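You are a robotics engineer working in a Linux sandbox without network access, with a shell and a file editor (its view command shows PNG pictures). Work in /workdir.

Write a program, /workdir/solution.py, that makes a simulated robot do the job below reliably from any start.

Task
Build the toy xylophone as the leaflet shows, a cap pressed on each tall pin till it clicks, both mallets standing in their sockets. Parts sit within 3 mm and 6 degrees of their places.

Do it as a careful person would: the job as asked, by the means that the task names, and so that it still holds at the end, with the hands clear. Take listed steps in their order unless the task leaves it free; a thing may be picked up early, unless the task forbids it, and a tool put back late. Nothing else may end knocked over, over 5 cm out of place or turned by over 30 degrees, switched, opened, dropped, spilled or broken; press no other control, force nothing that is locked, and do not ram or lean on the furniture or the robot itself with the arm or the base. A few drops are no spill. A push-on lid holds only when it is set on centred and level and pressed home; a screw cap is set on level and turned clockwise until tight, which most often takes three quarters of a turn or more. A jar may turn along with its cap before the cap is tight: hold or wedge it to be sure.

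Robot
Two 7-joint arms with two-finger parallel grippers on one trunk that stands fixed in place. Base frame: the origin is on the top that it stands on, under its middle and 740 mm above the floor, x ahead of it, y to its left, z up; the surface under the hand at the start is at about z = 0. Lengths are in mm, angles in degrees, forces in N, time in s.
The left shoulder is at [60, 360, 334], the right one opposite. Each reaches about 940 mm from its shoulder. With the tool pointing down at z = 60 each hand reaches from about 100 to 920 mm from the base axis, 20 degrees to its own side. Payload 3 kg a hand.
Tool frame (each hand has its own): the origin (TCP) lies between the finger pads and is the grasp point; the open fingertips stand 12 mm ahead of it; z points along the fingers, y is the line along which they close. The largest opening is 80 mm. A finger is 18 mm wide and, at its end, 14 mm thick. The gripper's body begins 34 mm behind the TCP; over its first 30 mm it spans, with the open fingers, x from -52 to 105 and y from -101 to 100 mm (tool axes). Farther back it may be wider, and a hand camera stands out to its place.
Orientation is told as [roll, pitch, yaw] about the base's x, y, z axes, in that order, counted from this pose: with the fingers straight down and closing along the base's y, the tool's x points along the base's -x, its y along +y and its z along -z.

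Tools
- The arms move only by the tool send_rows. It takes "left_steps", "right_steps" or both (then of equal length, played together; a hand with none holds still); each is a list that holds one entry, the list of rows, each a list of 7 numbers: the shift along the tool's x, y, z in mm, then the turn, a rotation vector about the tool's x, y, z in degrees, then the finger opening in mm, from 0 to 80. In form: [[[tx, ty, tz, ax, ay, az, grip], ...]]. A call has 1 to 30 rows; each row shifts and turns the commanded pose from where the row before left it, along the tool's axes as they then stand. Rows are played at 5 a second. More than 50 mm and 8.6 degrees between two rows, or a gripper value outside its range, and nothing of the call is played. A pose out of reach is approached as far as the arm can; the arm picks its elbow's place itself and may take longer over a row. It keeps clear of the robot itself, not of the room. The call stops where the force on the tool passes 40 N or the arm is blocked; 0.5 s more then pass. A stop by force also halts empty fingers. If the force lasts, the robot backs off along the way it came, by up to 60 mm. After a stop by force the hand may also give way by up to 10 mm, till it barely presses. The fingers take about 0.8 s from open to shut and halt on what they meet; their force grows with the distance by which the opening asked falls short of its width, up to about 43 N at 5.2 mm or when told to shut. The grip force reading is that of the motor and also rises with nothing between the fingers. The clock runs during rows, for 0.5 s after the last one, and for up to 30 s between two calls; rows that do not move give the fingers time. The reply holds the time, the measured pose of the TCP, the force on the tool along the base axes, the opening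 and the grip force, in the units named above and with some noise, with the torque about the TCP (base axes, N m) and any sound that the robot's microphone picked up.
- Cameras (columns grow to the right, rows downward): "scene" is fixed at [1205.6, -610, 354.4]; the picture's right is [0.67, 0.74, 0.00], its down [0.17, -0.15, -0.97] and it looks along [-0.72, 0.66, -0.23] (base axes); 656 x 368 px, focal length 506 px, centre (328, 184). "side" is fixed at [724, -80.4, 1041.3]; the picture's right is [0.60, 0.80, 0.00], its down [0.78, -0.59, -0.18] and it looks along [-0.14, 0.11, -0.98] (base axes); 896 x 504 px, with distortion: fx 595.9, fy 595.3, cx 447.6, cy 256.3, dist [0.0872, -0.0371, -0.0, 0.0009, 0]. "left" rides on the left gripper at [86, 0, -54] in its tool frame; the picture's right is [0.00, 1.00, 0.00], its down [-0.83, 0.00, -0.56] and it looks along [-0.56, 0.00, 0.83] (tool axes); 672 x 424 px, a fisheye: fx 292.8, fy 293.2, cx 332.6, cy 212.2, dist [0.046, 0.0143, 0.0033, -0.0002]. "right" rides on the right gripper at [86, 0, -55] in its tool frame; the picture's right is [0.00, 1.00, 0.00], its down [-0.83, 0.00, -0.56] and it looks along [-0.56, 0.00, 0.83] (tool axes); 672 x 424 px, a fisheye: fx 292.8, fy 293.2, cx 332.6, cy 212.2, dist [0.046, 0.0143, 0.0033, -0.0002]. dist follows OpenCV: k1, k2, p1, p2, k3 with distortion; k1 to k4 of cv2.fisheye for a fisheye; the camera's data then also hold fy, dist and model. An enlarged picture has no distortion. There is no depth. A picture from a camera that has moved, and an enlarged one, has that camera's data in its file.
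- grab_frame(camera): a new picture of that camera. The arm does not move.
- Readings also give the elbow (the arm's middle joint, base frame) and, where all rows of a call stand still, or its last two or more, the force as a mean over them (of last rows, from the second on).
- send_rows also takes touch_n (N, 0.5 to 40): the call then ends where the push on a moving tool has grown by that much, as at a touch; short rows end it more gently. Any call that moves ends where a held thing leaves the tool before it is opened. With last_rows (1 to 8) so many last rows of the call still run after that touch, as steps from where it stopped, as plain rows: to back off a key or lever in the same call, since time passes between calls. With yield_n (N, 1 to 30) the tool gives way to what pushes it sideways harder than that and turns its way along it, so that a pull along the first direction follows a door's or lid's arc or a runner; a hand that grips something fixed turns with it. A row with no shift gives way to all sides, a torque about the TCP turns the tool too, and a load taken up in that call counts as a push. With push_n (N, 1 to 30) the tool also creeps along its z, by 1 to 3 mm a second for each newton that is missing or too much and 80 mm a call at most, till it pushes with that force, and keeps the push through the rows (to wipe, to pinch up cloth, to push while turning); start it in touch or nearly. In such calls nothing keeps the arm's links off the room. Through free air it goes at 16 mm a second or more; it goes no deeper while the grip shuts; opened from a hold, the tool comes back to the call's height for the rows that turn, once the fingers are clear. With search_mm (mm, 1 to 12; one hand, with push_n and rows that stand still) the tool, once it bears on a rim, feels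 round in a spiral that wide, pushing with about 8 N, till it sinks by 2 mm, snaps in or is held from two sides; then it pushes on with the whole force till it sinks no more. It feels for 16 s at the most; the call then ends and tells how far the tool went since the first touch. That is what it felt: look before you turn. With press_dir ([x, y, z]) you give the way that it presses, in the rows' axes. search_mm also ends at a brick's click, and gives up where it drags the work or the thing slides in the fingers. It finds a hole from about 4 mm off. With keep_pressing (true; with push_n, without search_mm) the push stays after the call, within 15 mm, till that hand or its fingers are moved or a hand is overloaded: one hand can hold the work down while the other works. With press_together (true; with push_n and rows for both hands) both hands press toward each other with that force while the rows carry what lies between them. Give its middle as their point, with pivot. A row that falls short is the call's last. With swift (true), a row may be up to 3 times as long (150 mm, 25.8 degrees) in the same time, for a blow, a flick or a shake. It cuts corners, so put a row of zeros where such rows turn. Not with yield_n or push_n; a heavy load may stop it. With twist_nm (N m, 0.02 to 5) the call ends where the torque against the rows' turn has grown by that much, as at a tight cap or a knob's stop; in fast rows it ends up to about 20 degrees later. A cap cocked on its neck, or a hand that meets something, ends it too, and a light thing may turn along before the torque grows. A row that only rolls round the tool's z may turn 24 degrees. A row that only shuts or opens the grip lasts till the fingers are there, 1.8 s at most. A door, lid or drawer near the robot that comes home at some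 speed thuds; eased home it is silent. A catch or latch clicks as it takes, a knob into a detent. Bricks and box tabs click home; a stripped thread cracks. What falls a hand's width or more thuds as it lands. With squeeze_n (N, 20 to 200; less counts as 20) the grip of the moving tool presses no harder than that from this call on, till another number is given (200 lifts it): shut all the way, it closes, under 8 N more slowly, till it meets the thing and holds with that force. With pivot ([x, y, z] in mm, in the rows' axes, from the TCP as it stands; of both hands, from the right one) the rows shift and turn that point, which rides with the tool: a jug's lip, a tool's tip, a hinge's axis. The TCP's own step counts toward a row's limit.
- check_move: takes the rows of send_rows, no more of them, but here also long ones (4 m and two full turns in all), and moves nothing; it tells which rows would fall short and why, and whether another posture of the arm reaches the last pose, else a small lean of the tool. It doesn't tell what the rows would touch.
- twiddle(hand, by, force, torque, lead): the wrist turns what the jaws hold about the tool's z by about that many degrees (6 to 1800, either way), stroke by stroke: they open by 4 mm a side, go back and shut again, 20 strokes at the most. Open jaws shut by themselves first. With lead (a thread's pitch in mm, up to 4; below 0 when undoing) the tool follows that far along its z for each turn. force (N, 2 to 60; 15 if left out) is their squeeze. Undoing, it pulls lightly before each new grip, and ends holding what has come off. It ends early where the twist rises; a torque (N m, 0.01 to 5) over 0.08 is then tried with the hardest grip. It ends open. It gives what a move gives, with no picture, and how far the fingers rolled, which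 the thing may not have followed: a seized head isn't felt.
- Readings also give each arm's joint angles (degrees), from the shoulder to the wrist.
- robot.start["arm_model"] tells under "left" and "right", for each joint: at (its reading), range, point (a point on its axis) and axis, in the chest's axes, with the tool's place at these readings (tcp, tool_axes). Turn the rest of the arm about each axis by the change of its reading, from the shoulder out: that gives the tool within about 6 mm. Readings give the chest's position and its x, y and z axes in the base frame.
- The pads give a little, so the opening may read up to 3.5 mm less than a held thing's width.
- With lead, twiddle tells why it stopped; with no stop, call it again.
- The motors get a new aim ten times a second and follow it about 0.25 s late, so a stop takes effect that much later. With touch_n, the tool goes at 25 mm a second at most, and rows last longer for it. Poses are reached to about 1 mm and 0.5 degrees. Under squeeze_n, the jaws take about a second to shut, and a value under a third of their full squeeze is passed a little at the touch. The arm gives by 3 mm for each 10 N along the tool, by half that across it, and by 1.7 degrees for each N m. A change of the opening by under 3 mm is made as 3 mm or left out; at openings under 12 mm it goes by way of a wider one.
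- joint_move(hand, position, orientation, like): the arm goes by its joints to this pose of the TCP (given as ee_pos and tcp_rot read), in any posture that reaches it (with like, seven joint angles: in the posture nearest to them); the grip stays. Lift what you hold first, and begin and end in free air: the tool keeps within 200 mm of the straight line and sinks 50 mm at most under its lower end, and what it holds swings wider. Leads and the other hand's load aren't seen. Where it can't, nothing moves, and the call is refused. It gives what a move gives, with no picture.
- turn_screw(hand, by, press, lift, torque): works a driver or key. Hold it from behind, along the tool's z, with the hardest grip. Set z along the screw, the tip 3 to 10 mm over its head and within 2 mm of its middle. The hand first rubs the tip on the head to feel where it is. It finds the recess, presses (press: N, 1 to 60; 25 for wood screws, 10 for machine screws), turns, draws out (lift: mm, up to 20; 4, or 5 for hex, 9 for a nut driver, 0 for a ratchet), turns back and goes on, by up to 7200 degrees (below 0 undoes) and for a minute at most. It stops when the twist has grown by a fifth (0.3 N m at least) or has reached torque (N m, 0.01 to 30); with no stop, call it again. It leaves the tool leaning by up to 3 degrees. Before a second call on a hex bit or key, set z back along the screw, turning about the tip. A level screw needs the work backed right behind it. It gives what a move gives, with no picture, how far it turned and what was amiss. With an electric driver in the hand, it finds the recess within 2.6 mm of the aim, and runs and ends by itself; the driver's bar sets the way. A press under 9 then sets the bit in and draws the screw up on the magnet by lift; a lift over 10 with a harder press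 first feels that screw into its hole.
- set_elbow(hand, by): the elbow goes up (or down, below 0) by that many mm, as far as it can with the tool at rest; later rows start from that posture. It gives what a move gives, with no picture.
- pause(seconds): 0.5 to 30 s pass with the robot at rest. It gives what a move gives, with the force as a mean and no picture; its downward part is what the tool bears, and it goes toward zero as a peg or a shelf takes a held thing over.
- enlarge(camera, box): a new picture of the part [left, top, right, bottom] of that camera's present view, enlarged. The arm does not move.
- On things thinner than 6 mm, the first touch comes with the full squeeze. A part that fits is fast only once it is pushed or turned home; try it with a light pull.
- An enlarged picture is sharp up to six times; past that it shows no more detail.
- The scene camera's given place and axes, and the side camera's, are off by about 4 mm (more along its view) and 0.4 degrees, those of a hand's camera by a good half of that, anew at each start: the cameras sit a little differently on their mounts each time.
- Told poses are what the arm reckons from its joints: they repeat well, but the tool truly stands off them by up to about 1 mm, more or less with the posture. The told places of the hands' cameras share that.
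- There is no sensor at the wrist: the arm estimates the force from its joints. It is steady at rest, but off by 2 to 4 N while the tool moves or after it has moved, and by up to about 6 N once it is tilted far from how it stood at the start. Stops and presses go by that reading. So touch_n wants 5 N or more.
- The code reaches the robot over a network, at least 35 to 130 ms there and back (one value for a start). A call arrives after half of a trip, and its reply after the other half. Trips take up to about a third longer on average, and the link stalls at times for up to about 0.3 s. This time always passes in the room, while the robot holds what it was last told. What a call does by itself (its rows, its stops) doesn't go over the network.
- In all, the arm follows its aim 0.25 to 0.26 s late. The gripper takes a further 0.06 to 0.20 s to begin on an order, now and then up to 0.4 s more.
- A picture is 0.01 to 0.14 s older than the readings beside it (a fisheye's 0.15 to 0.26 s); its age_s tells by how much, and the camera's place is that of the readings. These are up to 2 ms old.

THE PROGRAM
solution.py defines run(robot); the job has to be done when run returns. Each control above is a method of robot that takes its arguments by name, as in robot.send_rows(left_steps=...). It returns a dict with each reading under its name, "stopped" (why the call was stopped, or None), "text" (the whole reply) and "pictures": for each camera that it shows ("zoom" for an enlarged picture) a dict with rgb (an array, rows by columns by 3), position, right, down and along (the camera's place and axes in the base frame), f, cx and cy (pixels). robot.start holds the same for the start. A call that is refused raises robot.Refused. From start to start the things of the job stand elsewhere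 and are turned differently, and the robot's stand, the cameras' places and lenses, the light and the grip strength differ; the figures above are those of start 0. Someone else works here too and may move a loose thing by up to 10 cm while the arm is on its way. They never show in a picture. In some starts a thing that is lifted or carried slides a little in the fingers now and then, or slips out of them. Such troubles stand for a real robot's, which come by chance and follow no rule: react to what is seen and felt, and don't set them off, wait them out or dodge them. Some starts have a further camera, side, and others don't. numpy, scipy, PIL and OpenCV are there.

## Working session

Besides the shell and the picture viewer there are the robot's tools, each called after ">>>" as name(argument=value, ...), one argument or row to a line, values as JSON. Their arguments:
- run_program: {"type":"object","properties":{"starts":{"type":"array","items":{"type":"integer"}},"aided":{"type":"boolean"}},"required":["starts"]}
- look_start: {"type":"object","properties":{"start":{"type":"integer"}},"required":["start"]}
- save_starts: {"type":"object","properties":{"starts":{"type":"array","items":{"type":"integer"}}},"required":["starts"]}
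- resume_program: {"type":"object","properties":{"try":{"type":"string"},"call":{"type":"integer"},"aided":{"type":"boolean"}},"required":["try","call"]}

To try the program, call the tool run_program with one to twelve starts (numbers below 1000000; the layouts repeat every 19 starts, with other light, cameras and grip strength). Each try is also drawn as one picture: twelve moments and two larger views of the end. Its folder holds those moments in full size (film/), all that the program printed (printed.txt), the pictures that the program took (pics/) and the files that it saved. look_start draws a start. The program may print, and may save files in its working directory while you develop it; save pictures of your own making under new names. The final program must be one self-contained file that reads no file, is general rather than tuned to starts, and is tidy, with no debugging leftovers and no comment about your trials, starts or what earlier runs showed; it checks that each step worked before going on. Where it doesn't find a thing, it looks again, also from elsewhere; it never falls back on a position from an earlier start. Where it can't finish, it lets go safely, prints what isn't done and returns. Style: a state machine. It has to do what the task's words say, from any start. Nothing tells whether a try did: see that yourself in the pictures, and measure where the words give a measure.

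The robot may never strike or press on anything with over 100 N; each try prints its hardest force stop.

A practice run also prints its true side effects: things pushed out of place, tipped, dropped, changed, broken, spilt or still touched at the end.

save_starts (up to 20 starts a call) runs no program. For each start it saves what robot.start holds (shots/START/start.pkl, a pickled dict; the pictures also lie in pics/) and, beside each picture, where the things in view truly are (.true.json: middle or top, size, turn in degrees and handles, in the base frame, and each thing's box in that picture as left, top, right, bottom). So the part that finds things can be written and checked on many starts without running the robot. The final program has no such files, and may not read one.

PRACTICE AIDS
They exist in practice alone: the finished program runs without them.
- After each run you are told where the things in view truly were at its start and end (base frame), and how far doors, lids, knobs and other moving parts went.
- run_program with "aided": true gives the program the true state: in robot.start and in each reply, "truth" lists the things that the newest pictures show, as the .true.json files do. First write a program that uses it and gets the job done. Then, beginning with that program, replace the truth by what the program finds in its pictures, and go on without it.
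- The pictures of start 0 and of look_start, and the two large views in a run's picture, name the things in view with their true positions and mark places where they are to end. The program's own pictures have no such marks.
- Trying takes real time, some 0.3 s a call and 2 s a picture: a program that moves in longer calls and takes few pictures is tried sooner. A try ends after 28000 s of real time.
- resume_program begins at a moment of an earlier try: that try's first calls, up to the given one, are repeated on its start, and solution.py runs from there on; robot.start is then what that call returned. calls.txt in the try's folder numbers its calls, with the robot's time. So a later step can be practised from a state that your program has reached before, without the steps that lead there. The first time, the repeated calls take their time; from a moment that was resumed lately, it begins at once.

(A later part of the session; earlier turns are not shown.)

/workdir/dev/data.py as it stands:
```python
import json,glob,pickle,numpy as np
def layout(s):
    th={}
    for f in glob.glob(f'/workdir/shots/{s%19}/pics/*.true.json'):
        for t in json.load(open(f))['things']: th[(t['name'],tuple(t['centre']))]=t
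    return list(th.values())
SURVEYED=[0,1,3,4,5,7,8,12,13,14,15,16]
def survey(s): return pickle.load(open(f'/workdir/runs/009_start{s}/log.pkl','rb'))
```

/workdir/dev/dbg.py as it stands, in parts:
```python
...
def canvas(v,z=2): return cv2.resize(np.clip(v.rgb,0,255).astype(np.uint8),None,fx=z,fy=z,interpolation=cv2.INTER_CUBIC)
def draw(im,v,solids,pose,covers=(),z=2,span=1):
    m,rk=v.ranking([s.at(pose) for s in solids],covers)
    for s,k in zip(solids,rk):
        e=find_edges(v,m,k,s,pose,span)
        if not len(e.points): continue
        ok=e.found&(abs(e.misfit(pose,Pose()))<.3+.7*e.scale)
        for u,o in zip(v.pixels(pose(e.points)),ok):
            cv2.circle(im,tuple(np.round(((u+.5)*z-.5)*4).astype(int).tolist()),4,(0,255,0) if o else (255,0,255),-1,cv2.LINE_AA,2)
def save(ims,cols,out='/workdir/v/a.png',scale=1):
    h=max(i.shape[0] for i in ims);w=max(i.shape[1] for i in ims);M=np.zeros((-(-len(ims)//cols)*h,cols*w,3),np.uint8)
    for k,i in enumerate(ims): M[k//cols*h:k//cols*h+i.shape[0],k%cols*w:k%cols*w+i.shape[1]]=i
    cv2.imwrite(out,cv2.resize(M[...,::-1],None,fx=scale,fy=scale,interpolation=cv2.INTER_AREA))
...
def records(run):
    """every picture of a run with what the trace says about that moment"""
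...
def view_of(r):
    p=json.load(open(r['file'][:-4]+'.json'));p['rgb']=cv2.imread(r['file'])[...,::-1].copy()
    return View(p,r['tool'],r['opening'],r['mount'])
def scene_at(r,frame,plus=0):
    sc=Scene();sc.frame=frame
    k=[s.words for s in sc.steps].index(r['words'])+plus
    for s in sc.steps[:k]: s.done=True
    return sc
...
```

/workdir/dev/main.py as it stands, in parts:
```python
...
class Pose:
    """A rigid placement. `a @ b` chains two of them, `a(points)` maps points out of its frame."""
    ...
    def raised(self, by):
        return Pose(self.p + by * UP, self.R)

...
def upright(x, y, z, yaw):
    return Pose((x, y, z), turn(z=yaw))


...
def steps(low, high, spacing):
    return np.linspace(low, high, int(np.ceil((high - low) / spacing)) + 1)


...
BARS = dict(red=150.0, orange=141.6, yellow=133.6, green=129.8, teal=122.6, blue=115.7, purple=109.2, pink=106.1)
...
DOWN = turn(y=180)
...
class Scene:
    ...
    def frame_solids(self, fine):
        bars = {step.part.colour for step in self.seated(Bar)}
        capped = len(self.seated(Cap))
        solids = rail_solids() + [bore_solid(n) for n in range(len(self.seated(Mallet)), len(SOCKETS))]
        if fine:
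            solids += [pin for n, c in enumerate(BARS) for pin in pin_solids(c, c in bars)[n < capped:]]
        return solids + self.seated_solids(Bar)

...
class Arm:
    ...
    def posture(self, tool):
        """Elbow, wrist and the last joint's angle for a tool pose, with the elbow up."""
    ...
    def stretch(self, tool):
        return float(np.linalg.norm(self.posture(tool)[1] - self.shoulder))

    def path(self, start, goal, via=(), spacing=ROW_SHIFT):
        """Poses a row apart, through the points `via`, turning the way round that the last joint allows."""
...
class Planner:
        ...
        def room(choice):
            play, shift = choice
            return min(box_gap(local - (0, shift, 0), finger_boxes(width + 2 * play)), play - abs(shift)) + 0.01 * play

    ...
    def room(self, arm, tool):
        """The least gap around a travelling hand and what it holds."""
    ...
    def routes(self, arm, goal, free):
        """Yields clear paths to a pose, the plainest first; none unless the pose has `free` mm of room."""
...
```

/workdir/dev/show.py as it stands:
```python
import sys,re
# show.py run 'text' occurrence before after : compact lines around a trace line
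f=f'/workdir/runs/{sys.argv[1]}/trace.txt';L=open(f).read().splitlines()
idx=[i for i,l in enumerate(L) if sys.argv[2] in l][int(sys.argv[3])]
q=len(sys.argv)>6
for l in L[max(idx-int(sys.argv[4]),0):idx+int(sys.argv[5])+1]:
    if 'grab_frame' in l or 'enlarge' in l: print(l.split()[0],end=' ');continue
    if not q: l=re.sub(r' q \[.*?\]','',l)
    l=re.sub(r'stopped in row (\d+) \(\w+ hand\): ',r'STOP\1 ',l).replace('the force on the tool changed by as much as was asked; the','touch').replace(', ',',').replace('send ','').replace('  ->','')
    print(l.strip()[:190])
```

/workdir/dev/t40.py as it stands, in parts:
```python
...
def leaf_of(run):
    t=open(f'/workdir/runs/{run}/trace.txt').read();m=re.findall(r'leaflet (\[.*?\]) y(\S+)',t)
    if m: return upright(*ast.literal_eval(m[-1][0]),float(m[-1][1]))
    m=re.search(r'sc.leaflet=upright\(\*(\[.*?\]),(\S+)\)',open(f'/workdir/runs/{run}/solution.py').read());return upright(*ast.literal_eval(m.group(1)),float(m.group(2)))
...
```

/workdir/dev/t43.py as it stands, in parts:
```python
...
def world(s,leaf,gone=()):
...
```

>>> run_program(
  starts=[2,12,8,16],
)

```text
start 2: the program ran to its end; ended at 1233 s after 795 calls; force stops 0; side effects: none; picture: runs/030_start2/film.png
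truly, at the start (base frame, mm): xylophone frame middle [533.0, -206.0, 26.0], turned 87.0 degrees; red xylophone bar middle [450.0, 140.0, 5.0], turned -90.0 degrees; orange xylophone bar middle [450.0, 100.0, 5.0], turned -90.0 degrees; yellow xylophone bar middle [460.0, 60.0, 5.0], turned -90.0 degrees; green xylophone bar middle [466.0, 17.0, 5.0], turned -85.0 degrees; teal xylophone bar middle [655.0, 237.0, 5.0], turned -90.0 degrees; blue xylophone bar middle [598.0, 194.0, 5.0], turned -87.0 degrees; purple xylophone bar middle [597.0, 145.0, 5.0], turned -88.0 degrees; pink xylophone bar middle [585.0, 100.0, 5.0], turned -90.0 degrees; xylophone mallet middle [451.0, 180.0, 10.0], turned -90.0 degrees; xylophone mallet middle [444.0, 242.0, 10.0], turned -94.0 degrees; pin cap middle [677.0, 11.0, 8.0], turned 15.0 degrees; pin cap middle [677.0, -49.0, 8.0], turned 105.0 degrees; pin cap middle [589.0, -13.0, 8.0], turned -25.0 degrees; pin cap middle [604.0, 33.0, 8.0], turned 2.0 degrees; pin cap middle [672.0, 61.0, 8.0], turned -100.0 degrees
truly, at the end (base frame, mm): xylophone frame middle [533.0, -205.0, 26.0], turned 87.0 degrees; red xylophone bar middle [526.0, -334.0, 35.0], turned -93.0 degrees; orange xylophone bar middle [528.0, -298.0, 35.0], turned -94.0 degrees; yellow xylophone bar middle [530.0, -261.0, 35.0], turned -94.0 degrees; green xylophone bar middle [532.0, -245.0, 42.0], turned 86.0 degrees; teal xylophone bar middle [655.0, 237.0, 5.0], turned -90.0 degrees; blue xylophone bar middle [598.0, 194.0, 5.0], turned -87.0 degrees; purple xylophone bar middle [597.0, 145.0, 5.0], turned -88.0 degrees; pink xylophone bar middle [585.0, 100.0, 5.0], turned -90.0 degrees; xylophone mallet middle [451.0, 180.0, 10.0], turned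 -90.0 degrees; xylophone mallet middle [444.0, 242.0, 10.0], turned -94.0 degrees; pin cap middle [677.0, 11.0, 8.0], turned 15.0 degrees; pin cap middle [677.0, -49.0, 8.0], turned 105.0 degrees; pin cap middle [589.0, -13.0, 8.0], turned -25.0 degrees; pin cap middle [604.0, 33.0, 8.0], turned 2.0 degrees; pin cap middle [672.0, 61.0, 8.0], turned -100.0 degrees
Trouble: the yellow bar is no longer in the right hand
Trouble: the green bar is no longer in the right hand
Trouble: the green bar did not stay in its place
Trouble: no hand gets at the green bar
Trouble: no hand gets at the green bar
Trouble: no hand gets at the green bar
Trouble: no hand gets at the green bar
Trouble: no hand gets at the green bar
Trouble: no hand gets at the green bar
Trouble: no hand gets at the green bar
Trouble: no hand gets at the green bar
Trouble: no hand gets at the green bar
Trouble: no hand gets at the green bar
Trouble: no hand gets at the green bar
Not done: the green bar on its pins
Not done: the teal bar on its pins
Not done: the blue bar on its pins
Not done: the purple bar on its pins
Not done: the pink bar on its pins
Not done: a cap on the red bar's tall pin
Not done: a cap on the orange bar's tall pin
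Not done: a cap on the yellow bar's tall pin
Not done: a cap on the green bar's tall pin
Not done: a cap on the teal bar's tall pin
Not done: a cap on the blue bar's tall pin
Not done: a cap on the purple bar's tall pin
Not done: a cap on the pink bar's tall pin
Not done: a mallet in socket 1
Not done: a mallet in socket 2

start 12: the program ran to its end; ended at 1161 s after 989 calls; force stops 0; side effects: none; picture: runs/030_start12/film.png
truly, at the start (base frame, mm): xylophone frame middle [537.0, -140.0, 26.0], turned 40.0 degrees; red xylophone bar middle [450.0, 240.0, 5.0], turned -90.0 degrees; orange xylophone bar middle [450.0, 200.0, 5.0], turned -90.0 degrees; yellow xylophone bar middle [460.0, 160.0, 5.0], turned -90.0 degrees; green xylophone bar middle [434.0, 116.0, 5.0], turned -89.0 degrees; teal xylophone bar middle [610.0, 343.0, 5.0], turned -79.0 degrees; blue xylophone bar middle [632.0, 286.0, 5.0], turned -84.0 degrees; purple xylophone bar middle [605.0, 240.0, 5.0], turned -90.0 degrees; pink xylophone bar middle [597.0, 197.0, 5.0], turned -89.0 degrees; xylophone mallet middle [451.0, 280.0, 10.0], turned -90.0 degrees; xylophone mallet middle [417.0, 348.0, 10.0], turned -72.0 degrees; pin cap middle [660.0, 54.0, 8.0], turned 137.0 degrees; pin cap middle [571.0, 121.0, 8.0], turned 104.0 degrees; pin cap middle [583.0, 59.0, 8.0], turned 5.0 degrees; pin cap middle [675.0, 134.0, 8.0], turned 148.0 degrees; pin cap middle [601.0, 155.0, 8.0], turned -80.0 degrees
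truly, at the end (base frame, mm): xylophone frame middle [535.0, -141.0, 26.0], turned 40.0 degrees; red xylophone bar middle [437.0, -225.0, 35.0], turned -140.0 degrees; orange xylophone bar middle [465.0, -201.0, 35.0], turned -139.0 degrees; yellow xylophone bar middle [493.0, -177.0, 35.0], turned -139.0 degrees; green xylophone bar middle [521.0, -153.0, 35.0], turned -140.0 degrees; teal xylophone bar middle [549.0, -130.0, 35.0], turned -139.0 degrees; blue xylophone bar middle [578.0, -105.0, 35.0], turned -140.0 degrees; purple xylophone bar middle [606.0, -82.0, 35.0], turned -141.0 degrees; pink xylophone bar middle [634.0, -58.0, 35.0], turned -140.0 degrees; xylophone mallet middle [588.0, -2.0, 86.0], turned 25.0 degrees; xylophone mallet middle [553.0, -31.0, 86.0], turned -35.0 degrees; pin cap middle [409.0, -193.0, 49.0], turned 104.0 degrees; pin cap middle [469.0, -149.0, 49.0], turned 64.0 degrees; pin cap middle [439.0, -171.0, 49.0], turned -38.0 degrees; pin cap middle [586.0, -58.0, 49.0], turned 125.0 degrees; pin cap middle [557.0, -81.0, 49.0], turned -102.0 degrees
Trouble: the pink bar is no longer in the left hand
Trouble: the pink bar did not stay in its place
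Trouble: the mallet is no longer in the right hand
Trouble: the mallet did not stay in its place
Trouble: a finger touched something beside the mallet
Trouble: a finger touched something beside the mallet

start 8: the program ran to its end; ended at 720 s after 548 calls; force stops 0; side effects: none; picture: runs/030_start8/film.png
truly, at the start (base frame, mm): xylophone frame middle [499.0, -52.0, 26.0], turned 138.0 degrees; red xylophone bar middle [149.0, 134.0, 5.0], turned -45.0 degrees; orange xylophone bar middle [177.0, 106.0, 5.0], turned -45.0 degrees; yellow xylophone bar middle [214.0, 88.0, 5.0], turned -46.0 degrees; green xylophone bar middle [233.0, 37.0, 5.0], turned -41.0 degrees; teal xylophone bar middle [313.0, 313.0, 5.0], turned 48.0 degrees; blue xylophone bar middle [230.0, 272.0, 5.0], turned -45.0 degrees; purple xylophone bar middle [258.0, 244.0, 5.0], turned -45.0 degrees; pink xylophone bar middle [292.0, 208.0, 5.0], turned -46.0 degrees; xylophone mallet middle [121.0, 163.0, 10.0], turned -45.0 degrees; xylophone mallet middle [69.0, 189.0, 10.0], turned -44.0 degrees; pin cap middle [409.0, 126.0, 8.0], turned 29.0 degrees; pin cap middle [410.0, 188.0, 8.0], turned 137.0 degrees; pin cap middle [339.0, 110.0, 8.0], turned 84.0 degrees; pin cap middle [444.0, 160.0, 8.0], turned -159.0 degrees; pin cap middle [378.0, 210.0, 8.0], turned 145.0 degrees
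truly, at the end (base frame, mm): xylophone frame middle [511.0, -104.0, 26.0], turned 142.0 degrees; red xylophone bar middle [614.0, -183.0, 35.0], turned 143.0 degrees; orange xylophone bar middle [231.0, 116.0, 15.0], turned -76.0 degrees; yellow xylophone bar middle [212.0, 96.0, 5.0], turned -44.0 degrees; green xylophone bar middle [233.0, 37.0, 5.0], turned -42.0 degrees; teal xylophone bar middle [313.0, 313.0, 5.0], turned 48.0 degrees; blue xylophone bar middle [230.0, 272.0, 5.0], turned -45.0 degrees; purple xylophone bar middle [258.0, 244.0, 5.0], turned -45.0 degrees; pink xylophone bar middle [292.0, 208.0, 5.0], turned -46.0 degrees; xylophone mallet middle [121.0, 163.0, 10.0], turned -45.0 degrees; xylophone mallet middle [69.0, 189.0, 10.0], turned -44.0 degrees; pin cap middle [409.0, 126.0, 8.0], turned 29.0 degrees; pin cap middle [410.0, 188.0, 8.0], turned 137.0 degrees; pin cap middle [339.0, 110.0, 8.0], turned 84.0 degrees; pin cap middle [444.0, 160.0, 8.0], turned -159.0 degrees; pin cap middle [378.0, 210.0, 8.0], turned 145.0 degrees
Trouble: the red bar stands on a pin
Trouble: the red bar stands on a pin
Trouble: no hand gets at the orange bar
Trouble: a finger touched something beside the orange bar
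Trouble: a finger touched something beside the orange bar
Trouble: a finger touched something beside the orange bar
Trouble: a finger touched something beside the orange bar
Trouble: a finger touched something beside the orange bar
Trouble: a finger touched something beside the orange bar
Trouble: the orange bar is no longer in the right hand
Trouble: the fingers did not close on the orange bar
Trouble: the fingers did not close on the orange bar
Trouble: the orange bar is not where it was
Trouble: the orange bar is not where it was
Trouble: the orange bar is not where it was
Not done: the orange bar on its pins
Not done: the yellow bar on its pins
Not done: the green bar on its pins
Not done: the teal bar on its pins
Not done: the blue bar on its pins
Not done: the purple bar on its pins
Not done: the pink bar on its pins
Not done: a cap on the red bar's tall pin
Not done: a cap on the orange bar's tall pin
Not done: a cap on the yellow bar's tall pin
Not done: a cap on the green bar's tall pin
Not done: a cap on the teal bar's tall pin
Not done: a cap on the blue bar's tall pin
Not done: a cap on the purple bar's tall pin
Not done: a cap on the pink bar's tall pin
Not done: a mallet in socket 1
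Not done: a mallet in socket 2

start 16: the program ran to its end; ended at 935 s after 772 calls; force stops 0; side effects: none; picture: runs/030_start16/film.png
truly, at the start (base frame, mm): xylophone frame middle [476.0, -55.0, 26.0], turned 133.0 degrees; red xylophone bar middle [148.0, 134.0, 5.0], turned -45.0 degrees; orange xylophone bar middle [177.0, 106.0, 5.0], turned -45.0 degrees; yellow xylophone bar middle [212.0, 85.0, 5.0], turned -45.0 degrees; green xylophone bar middle [249.0, 53.0, 5.0], turned -44.0 degrees; teal xylophone bar middle [216.0, 326.0, 5.0], turned -41.0 degrees; blue xylophone bar middle [230.0, 272.0, 5.0], turned -45.0 degrees; purple xylophone bar middle [258.0, 244.0, 5.0], turned -45.0 degrees; pink xylophone bar middle [272.0, 202.0, 5.0], turned -45.0 degrees; xylophone mallet middle [121.0, 163.0, 10.0], turned -45.0 degrees; xylophone mallet middle [52.0, 157.0, 10.0], turned -48.0 degrees; pin cap middle [325.0, 166.0, 8.0], turned 131.0 degrees; pin cap middle [354.0, 127.0, 8.0], turned -67.0 degrees; pin cap middle [341.0, 261.0, 8.0], turned 116.0 degrees; pin cap middle [369.0, 178.0, 8.0], turned -9.0 degrees; pin cap middle [411.0, 195.0, 8.0], turned 87.0 degrees
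truly, at the end (base frame, mm): xylophone frame middle [475.0, -54.0, 26.0], turned 133.0 degrees; red xylophone bar middle [563.0, -150.0, 35.0], turned -47.0 degrees; orange xylophone bar middle [538.0, -122.0, 35.0], turned -48.0 degrees; yellow xylophone bar middle [512.0, -96.0, 35.0], turned -47.0 degrees; green xylophone bar middle [488.0, -68.0, 35.0], turned -48.0 degrees; teal xylophone bar middle [462.0, -41.0, 35.0], turned -48.0 degrees; blue xylophone bar middle [438.0, -14.0, 35.0], turned -47.0 degrees; purple xylophone bar middle [413.0, 14.0, 35.0], turned -48.0 degrees; pink xylophone bar middle [388.0, 41.0, 35.0], turned -47.0 degrees; xylophone mallet middle [121.0, 163.0, 10.0], turned -45.0 degrees; xylophone mallet middle [52.0, 157.0, 10.0], turned -48.0 degrees; pin cap middle [338.0, 94.0, 7.0], turned -135.0 degrees; pin cap middle [309.0, 148.0, 8.0], turned -50.0 degrees; pin cap middle [341.0, 261.0, 8.0], turned 116.0 degrees; pin cap middle [370.0, 178.0, 8.0], turned -9.0 degrees; pin cap middle [411.0, 195.0, 8.0], turned 87.0 degrees
Trouble: the teal bar is no longer in the right hand
Trouble: the teal bar did not stay in its place
Trouble: the blue bar is no longer in the right hand
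Trouble: the pink bar is no longer in the right hand
Trouble: the pink bar did not stay in its place
Trouble: the cap is no longer in the right hand
Trouble: the cap does not lie between the fingers as it should
Trouble: the cap does not lie between the fingers as it should
Trouble: the fingers did not close on the cap
Trouble: the left arm finds no way to stand aside
Trouble: the left arm finds no way to stand aside
Trouble: the left arm finds no way to stand aside
Trouble: the left arm finds no way to stand aside
Trouble: the left arm finds no way to stand aside
Trouble: the left arm finds no way to stand aside
Trouble: the left arm finds no way to stand aside
Trouble: the left arm finds no way to stand aside
Trouble: the left arm finds no way to stand aside
Not done: a cap on the red bar's tall pin
Not done: a cap on the orange bar's tall pin
Not done: a cap on the yellow bar's tall pin
Not done: a cap on the green bar's tall pin
Not done: a cap on the teal bar's tall pin
Not done: a cap on the blue bar's tall pin
Not done: a cap on the purple bar's tall pin
Not done: a cap on the pink bar's tall pin
Not done: a mallet in socket 1
Not done: a mallet in socket 2
```

```bash
cd /workdir; python3 dev/show.py 030_start8 'TROUBLE the red bar stands on a pin' 0 42 62 q
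```

```text
fit find_in_hand [612.9,-181.4,69.3] y52.4 t0.3 d [-0.03,0.29,0.15] [-0.0,0.1,0.1] n138 s0.99 f1.00 b0.94
#73 fit track_frame [510.8,-102.9,0.0] y142.1 t0.0 d [-0.28,0.4,0.0] [0.0,0.0,0.0] n564 s0.65 f0.98 b0.58
fit track_frame [510.4,-102.7,0.0] y142.1 t0.0 d [0.21,0.47,0.0] [0.0,0.0,0.0] n412 s0.61 f0.84 b0.62
fit track_frame [510.8,-102.9,0.0] y142.1 t0.0 d [-0.04,0.02,0.0] [0.0,0.0,0.0] n565 s0.65 f0.98 b0.58
fit track_frame [516.3,-106.7,0.0] y141.5 t0.0 d [-0.1,-0.47,0.0] [0.0,0.0,-0.6] n582 s0.47 f0.91 b0.39
fit track_frame [511.2,-103.5,0.0] y142.1 t0.0 d [2.39,0.13,0.0] [0.0,0.0,0.1] n564 s0.63 f0.95 b0.56
fit track_frame [510.8,-102.9,0.0] y142.1 t0.0 d [-0.43,-0.08,0.0] [0.0,0.0,-0.0] n567 s0.65 f0.98 b0.57
fit track_frame [508.2,-100.6,0.0] y142.0 t0.0 d [-0.44,-0.29,0.0] [0.0,0.0,-0.0] n568 s0.66 f0.96 b0.53
fit track_frame [506.0,-99.0,0.0] y142.2 t0.0 d [-1.28,-0.23,0.0] [0.0,0.0,0.2] n562 s0.67 f0.94 b0.43
fit track_frame [507.0,-99.7,0.0] y142.1 t0.0 d [-1.18,-0.01,0.0] [0.0,0.0,-0.1] n563 s0.68 f0.95 b0.50
#74 r 2 [608.3,-178.8,76.6] [0.1,1.4,51.9] w 22.0 F [0.3,-1.0,0.2] q [7,29,11,120,-11,33,-26]
#75 fit find_in_hand [609.2,-179.3,67.6] y51.9 t0.4 d [0.36,-0.2,-0.13] [0.0,0.1,-0.0] n140 s0.99 f1.00 b0.94
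#76 fit track_frame [507.5,-99.5,0.0] y142.1 t0.0 d [-0.28,-0.51,0.0] [0.0,0.0,-0.1] n569 s0.68 f0.95 b0.52
fit track_frame [507.0,-99.3,0.0] y142.1 t0.0 d [0.19,-0.31,0.0] [0.0,0.0,-0.0] n408 s0.70 f0.84 b0.70
fit track_frame [508.1,-99.9,0.0] y142.0 t0.0 d [-0.74,0.01,0.0] [0.0,0.0,-0.0] n567 s0.67 f0.95 b0.51
fit track_frame [511.5,-103.1,0.0] y142.1 t0.0 d [1.11,0.18,0.0] [0.0,0.0,-0.0] n572 s0.60 f0.97 b0.52
fit track_frame [510.0,-101.5,0.0] y142.0 t0.0 d [-0.18,-0.13,0.0] [0.0,0.0,-0.2] n567 s0.67 f0.97 b0.58
fit track_frame [507.6,-99.5,0.0] y142.1 t0.0 d [-0.57,-0.2,0.0] [0.0,0.0,-0.1] n566 s0.67 f0.95 b0.51
fit track_frame [504.4,-97.1,0.0] y142.2 t0.0 d [-0.08,-0.18,0.0] [0.0,0.0,0.1] n557 s0.62 f0.93 b0.35
fit track_frame [500.9,-94.3,0.0] y142.3 t0.0 d [0.88,-0.19,0.0] [0.0,0.0,0.2] n555 s0.63 f0.91 b0.36
fit track_frame [510.1,-101.6,0.0] y142.0 t0.0 d [-0.14,-0.02,0.0] [0.0,0.0,0.0] n568 s0.66 f0.97 b0.57
#77 r 2 [611.1,-180.6,77.6] [-0.2,0.8,52.4] w 22.0 F [1.3,-1.0,-0.2] q [7,29,11,120,-11,32,-26]
#78 fit find_in_hand [611.8,-181.4,68.5] y52.3 t0.4 d [-0.36,0.03,-0.09] [-0.0,-0.1,-0.0] n138 s0.99 f1.00 b0.94
#79 fit track_frame [511.0,-103.0,0.0] y142.0 t0.0 d [-1.55,0.58,0.0] [0.0,0.0,0.1] n570 s0.66 f0.98 b0.59
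fit track_frame [509.5,-102.0,0.0] y142.1 t0.0 d [0.2,0.7,0.0] [0.0,0.0,0.1] n411 s0.63 f0.85 b0.64
fit track_frame [511.0,-103.0,0.0] y142.0 t0.0 d [-0.11,0.02,0.0] [0.0,0.0,0.0] n570 s0.65 f0.98 b0.56
fit track_frame [513.5,-104.8,0.0] y141.8 t0.0 d [2.1,-0.19,0.0] [0.0,0.0,-0.3] n577 s0.54 f0.95 b0.43
fit track_frame [511.1,-103.2,0.0] y142.1 t0.0 d [1.49,-0.04,0.0] [0.0,0.0,-0.0] n570 s0.63 f0.98 b0.56
fit track_frame [510.2,-102.3,0.0] y142.0 t0.0 d [-0.72,-0.2,0.0] [0.0,0.0,-0.1] n569 s0.66 f0.98 b0.56
fit track_frame [507.1,-99.8,0.0] y142.1 t0.0 d [-0.25,-0.23,0.0] [0.0,0.0,0.0] n566 s0.66 f0.96 b0.45
fit track_frame [503.8,-97.3,0.0] y142.2 t0.0 d [0.39,-0.24,0.0] [0.0,0.0,0.2] n558 s0.63 f0.93 b0.32
fit track_frame [507.6,-100.1,0.0] y142.1 t0.0 d [-0.57,-0.01,0.0] [0.0,0.0,-0.0] n569 s0.67 f0.96 b0.49
#80 r 2 [609.3,-178.9,72.4] [0.0,1.4,51.9] w 22.0 F [0.3,-1.8,0.3] q [7,30,11,120,-11,33,-26]
#81 r 2 [609.0,-179.1,68.3] [-0.4,1.2,52.4] w 22.0 F [-0.8,-0.8,-1.1] q [8,30,10,120,-12,32,-26]
#82 r 2 [609.2,-179.2,68.1] [0.3,1.0,51.9] w 22.0 F [-0.3,-1.0,-0.9] q [7,30,11,120,-11,32,-26]
#83 r 2 [608.9,-179.2,67.0] [-0.4,1.2,51.9] w 22.0 F [-0.5,-0.6,-1.4] q [8,30,10,120,-12,31,-25]
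#84 r 5 {'touch_n': 8} -> [608.5,-178.6,64.2] [-0.4,1.2,52.4] w 22.0 F [-0.2,-1.7,1.0] q [8,31,10,120,-12,31,-25] STOP4 touch commanded pose now l
TROUBLE the red bar stands on a pin
STATE recover the red bar on its pins right t=104 cpu=15
#85 r 3 [608.3,-178.6,79.4] [-0.4,1.2,52.4] w 22.0 F [-0.6,-1.5,-0.8] q [7,29,11,120,-12,33,-26]
#86 r 2 [609.0,-179.1,95.2] [-0.4,1.2,52.4] w 22.0 F [-0.8,-2.0,0.2] q [7,27,11,120,-11,34,-26]
STATE deliver the red bar on its pins right t=106 cpu=15
#87 fit find_in_hand [609.8,-180.0,86.3] y52.1 t2.7 d [-0.01,-0.13,0.24] [-0.0,2.7,-0.2] n147 s0.99 f1.00 b1.00
STATE seat_bar the red bar on its pins right t=106 cpu=15
#89 r 2 [608.0,-178.9,77.6] [0.1,-1.2,52.4] w 22.0 F [-0.8,-2.2,3.0] q [6,29,12,122,-10,30,-28]
#90 fit find_in_hand [608.9,-180.0,68.7] y52.2 t0.4 d [-0.46,-0.29,0.03] [0.0,0.0,0.0] n147 s1.00 f1.00 b1.00
#91 fit track_frame [507.7,-100.3,0.0] y142.0 t0.0 d [-0.19,0.06,0.0] [0.0,0.0,-0.1] n572 s0.67 f0.95 b0.50
fit track_frame [507.2,-100.3,0.0] y142.1 t0.0 d [0.17,0.31,0.0] [0.0,0.0,0.0] n414 s0.67 f0.87 b0.54
fit track_frame [507.7,-100.4,0.0] y142.0 t0.0 d [-0.09,0.0,0.0] [0.0,0.0,0.0] n570 s0.67 f0.95 b0.50
fit track_frame [511.6,-103.9,0.0] y142.0 t0.0 d [1.31,0.14,0.0] [0.0,0.0,-0.1] n577 s0.63 f0.93 b0.54
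fit track_frame [510.7,-102.8,0.0] y142.0 t0.0 d [-0.81,-0.13,0.0] [0.0,0.0,-0.1] n578 s0.64 f0.96 b0.54
fit track_frame [507.6,-100.2,0.0] y142.0 t0.0 d [-0.24,-0.24,0.0] [0.0,0.0,-0.1] n573 s0.67 f0.95 b0.49
fit track_frame [504.7,-98.1,0.0] y142.2 t0.0 d [-0.17,-0.18,0.0] [0.0,0.0,0.1] n570 s0.63 f0.92 b0.34
fit track_frame [501.1,-95.3,0.0] y142.3 t0.0 d [0.89,-0.2,0.0] [0.0,0.0,0.2] n562 s0.62 f0.92 b0.31
fit track_frame [507.7,-100.3,0.0] y142.0 t0.0 d [-0.17,-0.0,0.0] [0.0,0.0,-0.0] n573 s0.67 f0.95 b0.49
#92 r 2 [609.1,-178.5,71.3] [-0.2,-1.8,52.4] w 22.0 F [-1.4,-0.7,1.2] q [6,30,12,122,-10,28,-28]
#93 r 2 [609.1,-179.5,69.4] [-0.4,-1.4,51.9] w 22.0 F [-0.2,-0.9,0.9] q [6,30,11,122,-11,28,-27]
#94 r 2 [609.0,-178.9,66.7] [0.1,-1.5,52.3] w 22.0 F [-0.5,-1.0,0.8] q [6,30,12,121,-10,28,-27]
#95 r 5 {'touch_n': 8} -> [609.9,-178.8,62.3] [-0.1,-1.2,52.2] w 22.2 F [0.3,-1.5,1.3] q [6,31,11,121,-11,28,-27] STOP5 touch commanded pose now l
#96 r 5 {'push_n': 8,'search_mm': 3} -> [611.5,-181.3,61.7] [-0.4,-1.9,51.4] w 22.0 F [0.3,3.2,7.6] q [6,31,11,121,-11,27,-26]
TROUBLE the red bar stands on a pin
STATE recover the red bar on its pins right t=130 cpu=16
#97 r 3 [609.6,-182.6,72.2] [-0.2,-1.8,52.3] w 22.0 F [-1.2,-0.3,0.2] q [5,29,12,122,-10,28,-28]
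#98 r 2 [610.0,-182.6,90.6] [-0.2,-1.8,52.3] w 22.0 F [0.6,-0.8,0.3] q [5,27,12,122,-10,30,-28]
STATE deliver the red bar on its pins right t=132 cpu=16
#99 fit find_in_hand [610.6,-183.3,82.6] y52.1 t3.3 d [0.07,0.52,0.87] [-0.1,3.5,0.1] n170 s1.00 f1.00 b1.00
STATE set_down the red bar on its pins right t=132 cpu=16
#101 r 14 [514.8,72.2,72.6] [-0.3,-5.0,-44.6] w 22.0 F [0.6,-1.0,-0.3] q [52,36,-8,109,-1,36,91]
#102 r 5 [516.1,73.0,22.7] [-0.3,-5.0,-45.1] w 22.0 F [-0.5,-1.5,0.5] q [51,42,-7,107,0,32,91]
#103 r 4 {'touch_n': 6} -> [516.0,72.0,14.6] [0.4,-5.5,-45.2] w 22.0 F [-1.8,-1.2,3.3] q [52,43,-8,107,-1,30,92]
#104 r 2 [516.0,72.1,13.5] [0.1,-5.0,-44.9] w 35.2 F [-0.1,-0.5,0.2] q [51,43,-7,107,0,30,91]
#105 r 3 [515.9,71.9,27.9] [0.1,-5.0,-44.9] w 35.2 F [0.1,0.4,-0.7] q [51,41,-7,108,0,31,91]
#106 r 3 [515.6,72.1,98.5] [0.1,-5.0,-44.9] w 35.2 F [-0.5,-1.2,-0.1] q [52,33,-8,110,-1,38,91]
STATE choose the red bar on its pins right t=144 cpu=18
way right cost 0.0 [608.8,-179.0,53.0] y-127.8 t1.5 open 31.0 grip [-0.2,1.1,8.9] y-179.7 t1.5
STATE examine the red bar on its pins right t=144 cpu=18
#108 r 21 [378.4,-619.7,449.7] [0.1,0.1,-30.1] w 35.2 F [1.5,-1.7,-1.1] q [19,-41,-44,127,-27,86,16]
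#109 set_ r 0 {'hand': 'right','by': 150} -> [378.5,-619.7,450.2] [0.1,0.1,-30.1] w 35.2 F [1.0,-0.2,0.2] q [-11,-30,-23,128,-11,80,1]
#111 l 21 [514.7,71.0,140.1] [0.2,0.0,-122.6] w 80.0 F [1.3,-0.6,0.0] q [42,16,-10,130,5,34,-93]
#112 #114 l 8 [514.9,72.2,139.9] [-0.3,0.1,-72.0] w 80.0 F [1.8,-0.3,-1.1] q [50,16,-18,130,9,35,-46]
#115 #117 l 8 [515.1,72.1,140.3] [0.1,-0.1,-22.4] w 80.0 F [1.5,-1.4,-0.5] q [59,18,-26,130,13,35,1]
#118 #120 l 8 [515.3,71.7,139.8] [0.0,-0.1,27.4] w 80.0 F [1.2,-0.8,-0.5] q [66,19,-33,129,17,36,48]
#121 set_ l 0 {'hand': 'left','by': 150} -> [515.3,71.2,139.9] [0.0,-0.2,27.3] w 80.0 F [1.2,0.6,-0.3] q [45,16,-13,130,6,35,56]
#122 LOOSE [('[517.9,70.7,5.0] y134.9 t0.0',[0.0,0.0,1.0],'E')] 1
STATE choose the red bar on its pins left t=163 cpu=22
#124 l 18 [378.6,619.9,449.8] [0.1,0.3,30.2] w 80.0 F [-1.0,-1.5,-0.5] q [15,-38,-41,127,-24,84,13]
#125 set_ l 0 {'hand': 'left','by': 150} -> [379.0,619.5,449.7] [0.1,0.3,30.2] w 80.0 F [0.3,-1.2,1.4] q [-10,-30,-23,128,-12,80,2]
#127 r 22 [518.3,70.0,98.2] [0.2,0.1,135.0] w 50.0 F [-0.2,-1.7,0.8] q [39,32,4,110,-4,38,-89]
way right cost 2.5 [517.9,70.7,15.0] y-45.1 t0.0 open 35.0 grip [0.0,0.0,10.0] y180.0 t0.0
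STATE aim the red bar on its pins right t=178 cpu=23
#128 #130 r 2 [517.9,70.1,100.2] [0.2,0.1,134.9] w 50.0 F [-0.3,-1.4,0.8] q [39,32,5,110,-4,38,-89]
```

```bash
cd /workdir; grep -n "DROP\|LOOSE\|TROUBLE" runs/030_start16/trace.txt | cut -c1-260 | head -30; python3 dev/show.py 030_start16 'TROUBLE the left arm finds no way' 0 45 8 q
```

```text
270:DROP teal bar [462.0, -41.2, 59.9] y42.1 t2.0
272:DROP tilted
274:TROUBLE the teal bar is no longer in the right hand
312:TROUBLE the teal bar did not stay in its place
328:    LOOSE [('[449.1, -27.0, 42.0] y49.1 t89.8', [0.76, -0.65, -0.0], 'D')] 1
340:    LOOSE [('[449.2, -26.7, 42.2] y49.1 t90.0', [0.76, -0.65, -0.0], 'E')] 1
381:    LOOSE [('[243.5, 59.4, 5.0] y30.0 t0.0', [0.0, 0.0, 1.0], 'E')] 1
456:DROP blue bar [322.3, 145.2, 71.5] y43.7 t0.8
458:DROP tilted
460:TROUBLE the blue bar is no longer in the right hand
478:    LOOSE [('[333.8, 140.6, 11.7] y12.3 t84.7', [0.21, -0.97, -0.09], 'D')] 1
491:    LOOSE [('[334.2, 139.8, 11.8] y12.5 t89.6', [0.22, -0.98, -0.01], 'E')] 1
532:    LOOSE [('[224.1, 85.9, 5.0] y105.1 t0.0', [0.0, 0.0, 1.0], 'E')] 1
670:DROP pink bar [389.5, 41.8, 58.4] y42.2 t2.4
672:DROP tilted
674:TROUBLE the pink bar is no longer in the right hand
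712:TROUBLE the pink bar did not stay in its place
728:    LOOSE [('[339.5, 95.3, 5.0] y50.7 t0.0', [0.0, 0.0, 1.0], 'D')] 1
740:    LOOSE [('[339.8, 94.8, 5.0] y50.5 t0.0', [0.0, 0.0, 1.0], 'E')] 1
825:DROP cap [400.9, 41.1, 75.4] y-137.3 t0.2
827:DROP tilted
829:TROUBLE the cap is no longer in the right hand
846:    LOOSE [('[427.1, 30.9, 51.0] y60.4 t74.5', [0.47, 0.84, 0.27], 'D')] 8
864:    LOOSE [('[427.0, 30.9, 48.0] y-118.5 t81.0', [-0.45, -0.88, 0.16], 'E')] 8
878:TROUBLE the cap does not lie between the fingers as it should
898:    LOOSE [('[426.7, 30.9, 48.6] y-120.3 t83.2', [-0.51, -0.85, 0.12], 'E')] 8
912:TROUBLE the cap does not lie between the fingers as it should
933:    LOOSE [('[426.9, 31.0, 48.8] y-120.4 t82.9', [-0.51, -0.85, 0.12], 'E')] 8
956:TROUBLE the fingers did not close on the cap
979:    LOOSE [('[425.7, 31.5, 49.4] y150.6 t79.0', [-0.86, 0.47, 0.19], 'E')] 8
#731 set_ r 0 {'hand': 'right','by': 150} -> [380.5,-621.5,448.9] [0.2,0.0,-29.8] w 49.6 F [1.3,-0.5,2.6] q [-53,-27,12,128,6,79,-14]
#733 l 22 [428.7,32.6,154.2] [0.0,-0.1,-131.5] w 80.0 F [-0.4,-0.8,1.2] q [51,8,-10,139,2,34,-92]
#734 #735 #737 l 8 [428.3,33.7,153.9] [0.0,-0.2,-81.6] w 80.0 F [0.1,-1.9,-0.2] q [54,8,-12,139,3,33,-42]
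#738 #739 #741 l 8 [428.2,32.3,154.0] [0.3,0.3,-31.7] w 80.0 F [1.4,0.3,0.0] q [63,8,-21,139,5,34,6]
#742 #743 #745 l 8 [428.4,32.5,153.8] [-0.2,0.0,18.5] w 80.0 F [0.8,-0.1,-0.7] q [66,8,-24,139,7,33,55]
#746 #747 LOOSE [('[425.7,31.5,49.4] y150.6 t79.0',[-0.86,0.47,0.19],'E')] 8
STATE choose a cap on the red bar's tall pin left t=896 cpu=112
#749 l 11 [424.7,31.7,143.2] [0.0,-25.2,-29.1] w 50.0 F [0.5,0.1,1.9] q [82,11,-43,152,-28,-6,40]
way left cost 14.4 [425.7,31.5,58.6] y151.1 t25.0 open 24.0 grip [-9.0,-0.0,1.7] y0.1 t54.0
STATE aim a cap on the red bar's tall pin left t=901 cpu=112
#750 #752 l 3 [426.5,31.7,142.9] [-0.2,-15.0,-28.5] w 50.0 F [0.7,0.2,1.8] q [55,7,-14,148,-9,10,22]
way left cost 14.2 [425.7,31.5,57.8] y151.1 t15.0 open 28.0 grip [-8.3,-0.0,1.6] y0.1 t64.0
STATE grasp a cap on the red bar's tall pin left t=903 cpu=113
#753 l 4 [425.0,31.7,86.0] [0.4,-15.0,-29.1] w 27.9 F [1.6,-1.1,0.7] q [54,17,-12,147,-8,1,22]
#754 fit grasp [425.5,31.5,49.3] y150.6 t79.0 d [0.09,0.1,0.18] [0.0,0.0,0.0] n54 s0.57 f0.76 b0.52
#755 l 2 [425.9,31.7,75.4] [-0.2,-14.9,-29.0] w 27.9 F [-0.1,-0.5,1.4] q [52,19,-10,147,-8,0,21]
#756 l 2 [424.8,32.2,73.7] [-0.2,-14.9,-29.0] w 27.9 F [0.4,-0.8,1.9] q [52,19,-10,147,-8,-1,21]
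#757 l 2 [425.6,31.1,72.3] [0.3,-15.0,-28.8] w 27.9 F [0.2,-0.2,1.1] q [54,20,-12,147,-8,-1,22]
#758 l 2 [425.6,31.1,71.3] [-0.2,-14.9,-28.7] w 27.9 F [0.3,-0.5,0.5] q [52,20,-10,147,-7,-1,22]
#759 l 5 {'touch_n': 7} -> [425.7,32.1,58.3] [-0.2,-14.9,-28.7] w 27.9 F [1.3,0.5,-0.2] q [52,22,-10,146,-7,-3,22]
#760 l 2 [425.6,32.0,58.5] [0.3,-15.0,-28.8] w 16.7 F [1.3,0.6,0.7] q [54,22,-12,146,-7,-3,22]
#761 l 3 [425.3,31.9,72.9] [0.3,-15.0,-28.8] w 16.7 F [0.4,-0.8,1.0] q [54,20,-12,147,-7,-1,22]
#762 l 3 [424.8,31.6,127.7] [0.3,-15.0,-28.8] w 16.7 F [-0.4,-0.8,-0.1] q [57,10,-15,148,-9,8,22]
STATE deliver a cap on the red bar's tall pin left t=914 cpu=113
STATE set_down a cap on the red bar's tall pin left t=914 cpu=113
#764 l 28 [330.1,97.3,76.1] [0.2,42.0,150.2] w 16.7 F [-0.7,0.9,1.1] q [-3,10,45,159,-154,31,-19]
#765 set_ l 0 {'hand': 'left','by': 150} -> [330.1,97.3,76.0] [0.3,42.0,150.3] w 16.7 F [-0.9,1.0,1.0] q [-3,10,45,159,-154,31,-18]
#766 l 5 [329.8,97.6,25.1] [0.3,42.0,150.4] w 16.7 F [-0.8,1.5,0.8] q [-1,24,39,157,-157,42,-23]
#767 l 4 {'touch_n': 6} -> [329.3,96.9,16.7] [-0.2,42.1,149.6] w 16.7 F [-1.1,1.1,1.3] q [0,26,38,156,-158,43,-24]
#768 l 2 [329.3,97.0,16.6] [-0.2,42.0,149.6] w 27.7 F [-1.1,0.9,1.2] q [0,26,38,156,-158,43,-24]
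#769 l 3 [329.9,96.6,31.4] [-0.2,42.1,149.6] w 27.7 F [-1.1,1.4,0.3] q [-1,22,40,157,-156,40,-23]
#770 l 3 [329.3,97.0,101.6] [-0.2,42.1,149.7] w 27.7 F [-0.5,0.9,-0.6] q [-3,3,46,159,-154,24,-15]
STATE choose a cap on the red bar's tall pin left t=934 cpu=117
way left cost 14.2 [425.7,31.5,57.8] y151.1 t15.0 open 28.0 grip [-8.3,-0.0,1.6] y0.1 t64.0
STATE examine a cap on the red bar's tall pin left t=934 cpu=117
TROUBLE the left arm finds no way to stand aside
STATE recover a cap on the red bar's tall pin right t=934 cpu=117
TROUBLE the left arm finds no way to stand aside
STATE recover a cap on the red bar's tall pin right t=934 cpu=117
TROUBLE the left arm finds no way to stand aside
STATE recover a cap on the red bar's tall pin right t=934 cpu=117
TROUBLE the left arm finds no way to stand aside
STATE recover a cap on the red bar's tall pin right t=934 cpu=117
TROUBLE the left arm finds no way to stand aside
```

```bash
cd /workdir/dev; cat > t45.py <<'E'
from t43 import *
sc,arms,pl=world(16,leaf_of('030_start16'),[c+' bar' for c in BARS]);arm=arms[0]
for s in sc.steps[:8]: s.done=True
arm.pose=Pose((329.3,97,101.6),Rotation.from_euler('xyz',(-.2,42.1,149.7),degrees=True).as_matrix()@DOWN);arm.opening=arm.asked=27.7
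print(len(list(pl.routes(arm,arm.park,0))),arm.stretch(arm.pose),pl.room(arm,arm.pose),arm.posture(arm.pose))
for h in(None,450):
    a=arm.pose if h is None else arm.pose.raised(h-arm.pose.p[2]);path=(arm.path(arm.pose,a) if h else [])+arm.path(a,arm.park)
    print([(round(arm.stretch(p)),round(pl.room(arm,p))) for p in path])
R=[r for r in records('030_start8') if r['call'] in(73,79,91)]
ims=[]
for r in R[:1]:
    v=view_of(r)
    for fr in(upright(511,-103.5,0,142.1),upright(507,-99.7,0,142.1)):
        s=scene_at(r,fr);im=canvas(v,3);draw(im,v,s.frame_solids(True),fr,z=3);ims.append(im[:1000,300:1800])
save(ims,1,scale=.9)
E
python3 t45.py; cd ..; python3 dev/show.py 030_start8 'STATE seat_bar' 0 0 22 | cut -c1-150
```

```text
0 225.39190445601636 30.0 (array([187.53851209, 276.1276256 , 622.53328999]), array([228.34615027, 249.29154722, 232.78157214]), -112.54164802777012)
[(225, 30), (209, 30), (194, 30), (181, 30), (169, 30), (159, 30), (157, 30), (140, 30), (134, 30), (129, 30), (127, 30), (127, 30), (130, 30), (135, 30), (142, 30), (151, 30), (161, 30), (173, 30), (185, 30), (198, 30), (212, 30), (226, 30), (241, 30), (256, 30), (271, 30), (286, 30), (302, 30), (317, 30), (333, 30), (348, 30), (364, 30), (380, 30), (395, 30), (411, 30), (427, 30), (442, 30), (458, 30)]
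[(225, 30), (200, 30), (184, 30), (177, 30), (177, 30), (187, 30), (203, 30), (224, 30), (250, 30), (278, 30), (278, 30), (276, 30), (274, 30), (272, 30), (272, 30), (272, 30), (273, 30), (274, 30), (276, 30), (278, 30), (281, 30), (285, 30), (289, 30), (293, 30), (298, 30), (303, 30), (309, 30), (314, 30), (320, 30), (327, 30), (333, 30), (340, 30), (347, 30), (354, 30), (361, 30), (368, 30), (376, 30), (383, 30), (391, 30), (399, 30), (407, 30), (415, 30), (424, 30), (432, 30), (441, 30), (449, 30), (458, 30)]
STATE seat_bar the red bar on its pins right t=90 cpu=12
#68 r 16 [613.3,-186.1,78.0] [-0.2,0.8,51.6] w 22.0 F [-0.3,-2.0,-0.7]
#69 fit find_in_hand [614.1,-186.9,68.9] y51.5 t0.4 d [-0.01,0.02,-0.03] [-0.0,-0.3,-0.1] n139 s0.99 f1.00 b0.94
#70 fit track_frame [511.2,-102.9,0.0] y142.1 t0.0 d [3.15,-1.07,0.0] [0.0,0.0,0.0] n568 s0.67 f0.92 b0.59
fit track_frame [513.5,-104.8,0.0] y142.0 t0.0 d [0.19,-0.98,0.0] [0.0,0.0,-0.1] n411 s0.45 f0.73 b0.47
fit track_frame [510.9,-102.5,0.0] y142.0 t0.0 d [0.47,-0.14,0.0] [0.0,0.0,-0.0] n564 s0.67 f0.96 b0.60
fit track_frame [517.2,-107.4,0.0] y141.6 t0.0 d [2.46,-0.2,0.0] [0.0,0.0,-0.4] n578 s0.47 f0.88 b0.34
fit track_frame [516.3,-106.3,0.0] y141.5 t0.0 d [0.41,-0.57,0.0] [0.0,0.0,-0.5] n576 s0.47 f0.91 b0.39
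fit track_frame [511.3,-102.9,0.0] y142.0 t0.0 d [2.91,-0.16,0.0] [0.0,0.0,0.0] n563 s0.65 f0.93 b0.56
fit track_frame [510.8,-102.4,0.0] y142.0 t0.0 d [0.04,-0.25,0.0] [0.0,0.0,0.0] n567 s0.68 f0.95 b0.61
fit track_frame [508.6,-100.5,0.0] y142.0 t0.0 d [-0.48,-0.4,0.0] [0.0,0.0,0.0] n565 s0.66 f0.95 b0.52
fit track_frame [510.8,-102.4,0.0] y142.0 t0.0 d [-0.0,-0.01,0.0] [0.0,0.0,0.0] n565 s0.68 f0.96 b0.61
#71 r 2 [612.3,-180.7,78.2] [-0.4,1.2,52.4] w 22.0 F [-0.3,-1.2,0.3]
#72 fit find_in_hand [612.9,-181.4,69.3] y52.4 t0.3 d [-0.03,0.29,0.15] [-0.0,0.1,0.1] n138 s0.99 f1.00 b0.94
#73 fit track_frame [510.8,-102.9,0.0] y142.1 t0.0 d [-0.28,0.4,0.0] [0.0,0.0,0.0] n564 s0.65 f0.98 b0.58
fit track_frame [510.4,-102.7,0.0] y142.1 t0.0 d [0.21,0.47,0.0] [0.0,0.0,0.0] n412 s0.61 f0.84 b0.62
fit track_frame [510.8,-102.9,0.0] y142.1 t0.0 d [-0.04,0.02,0.0] [0.0,0.0,0.0] n565 s0.65 f0.98 b0.58
fit track_frame [516.3,-106.7,0.0] y141.5 t0.0 d [-0.1,-0.47,0.0] [0.0,0.0,-0.6] n582 s0.47 f0.91 b0.39
fit track_frame [511.2,-103.5,0.0] y142.1 t0.0 d [2.39,0.13,0.0] [0.0,0.0,0.1] n564 s0.63 f0.95 b0.56
```

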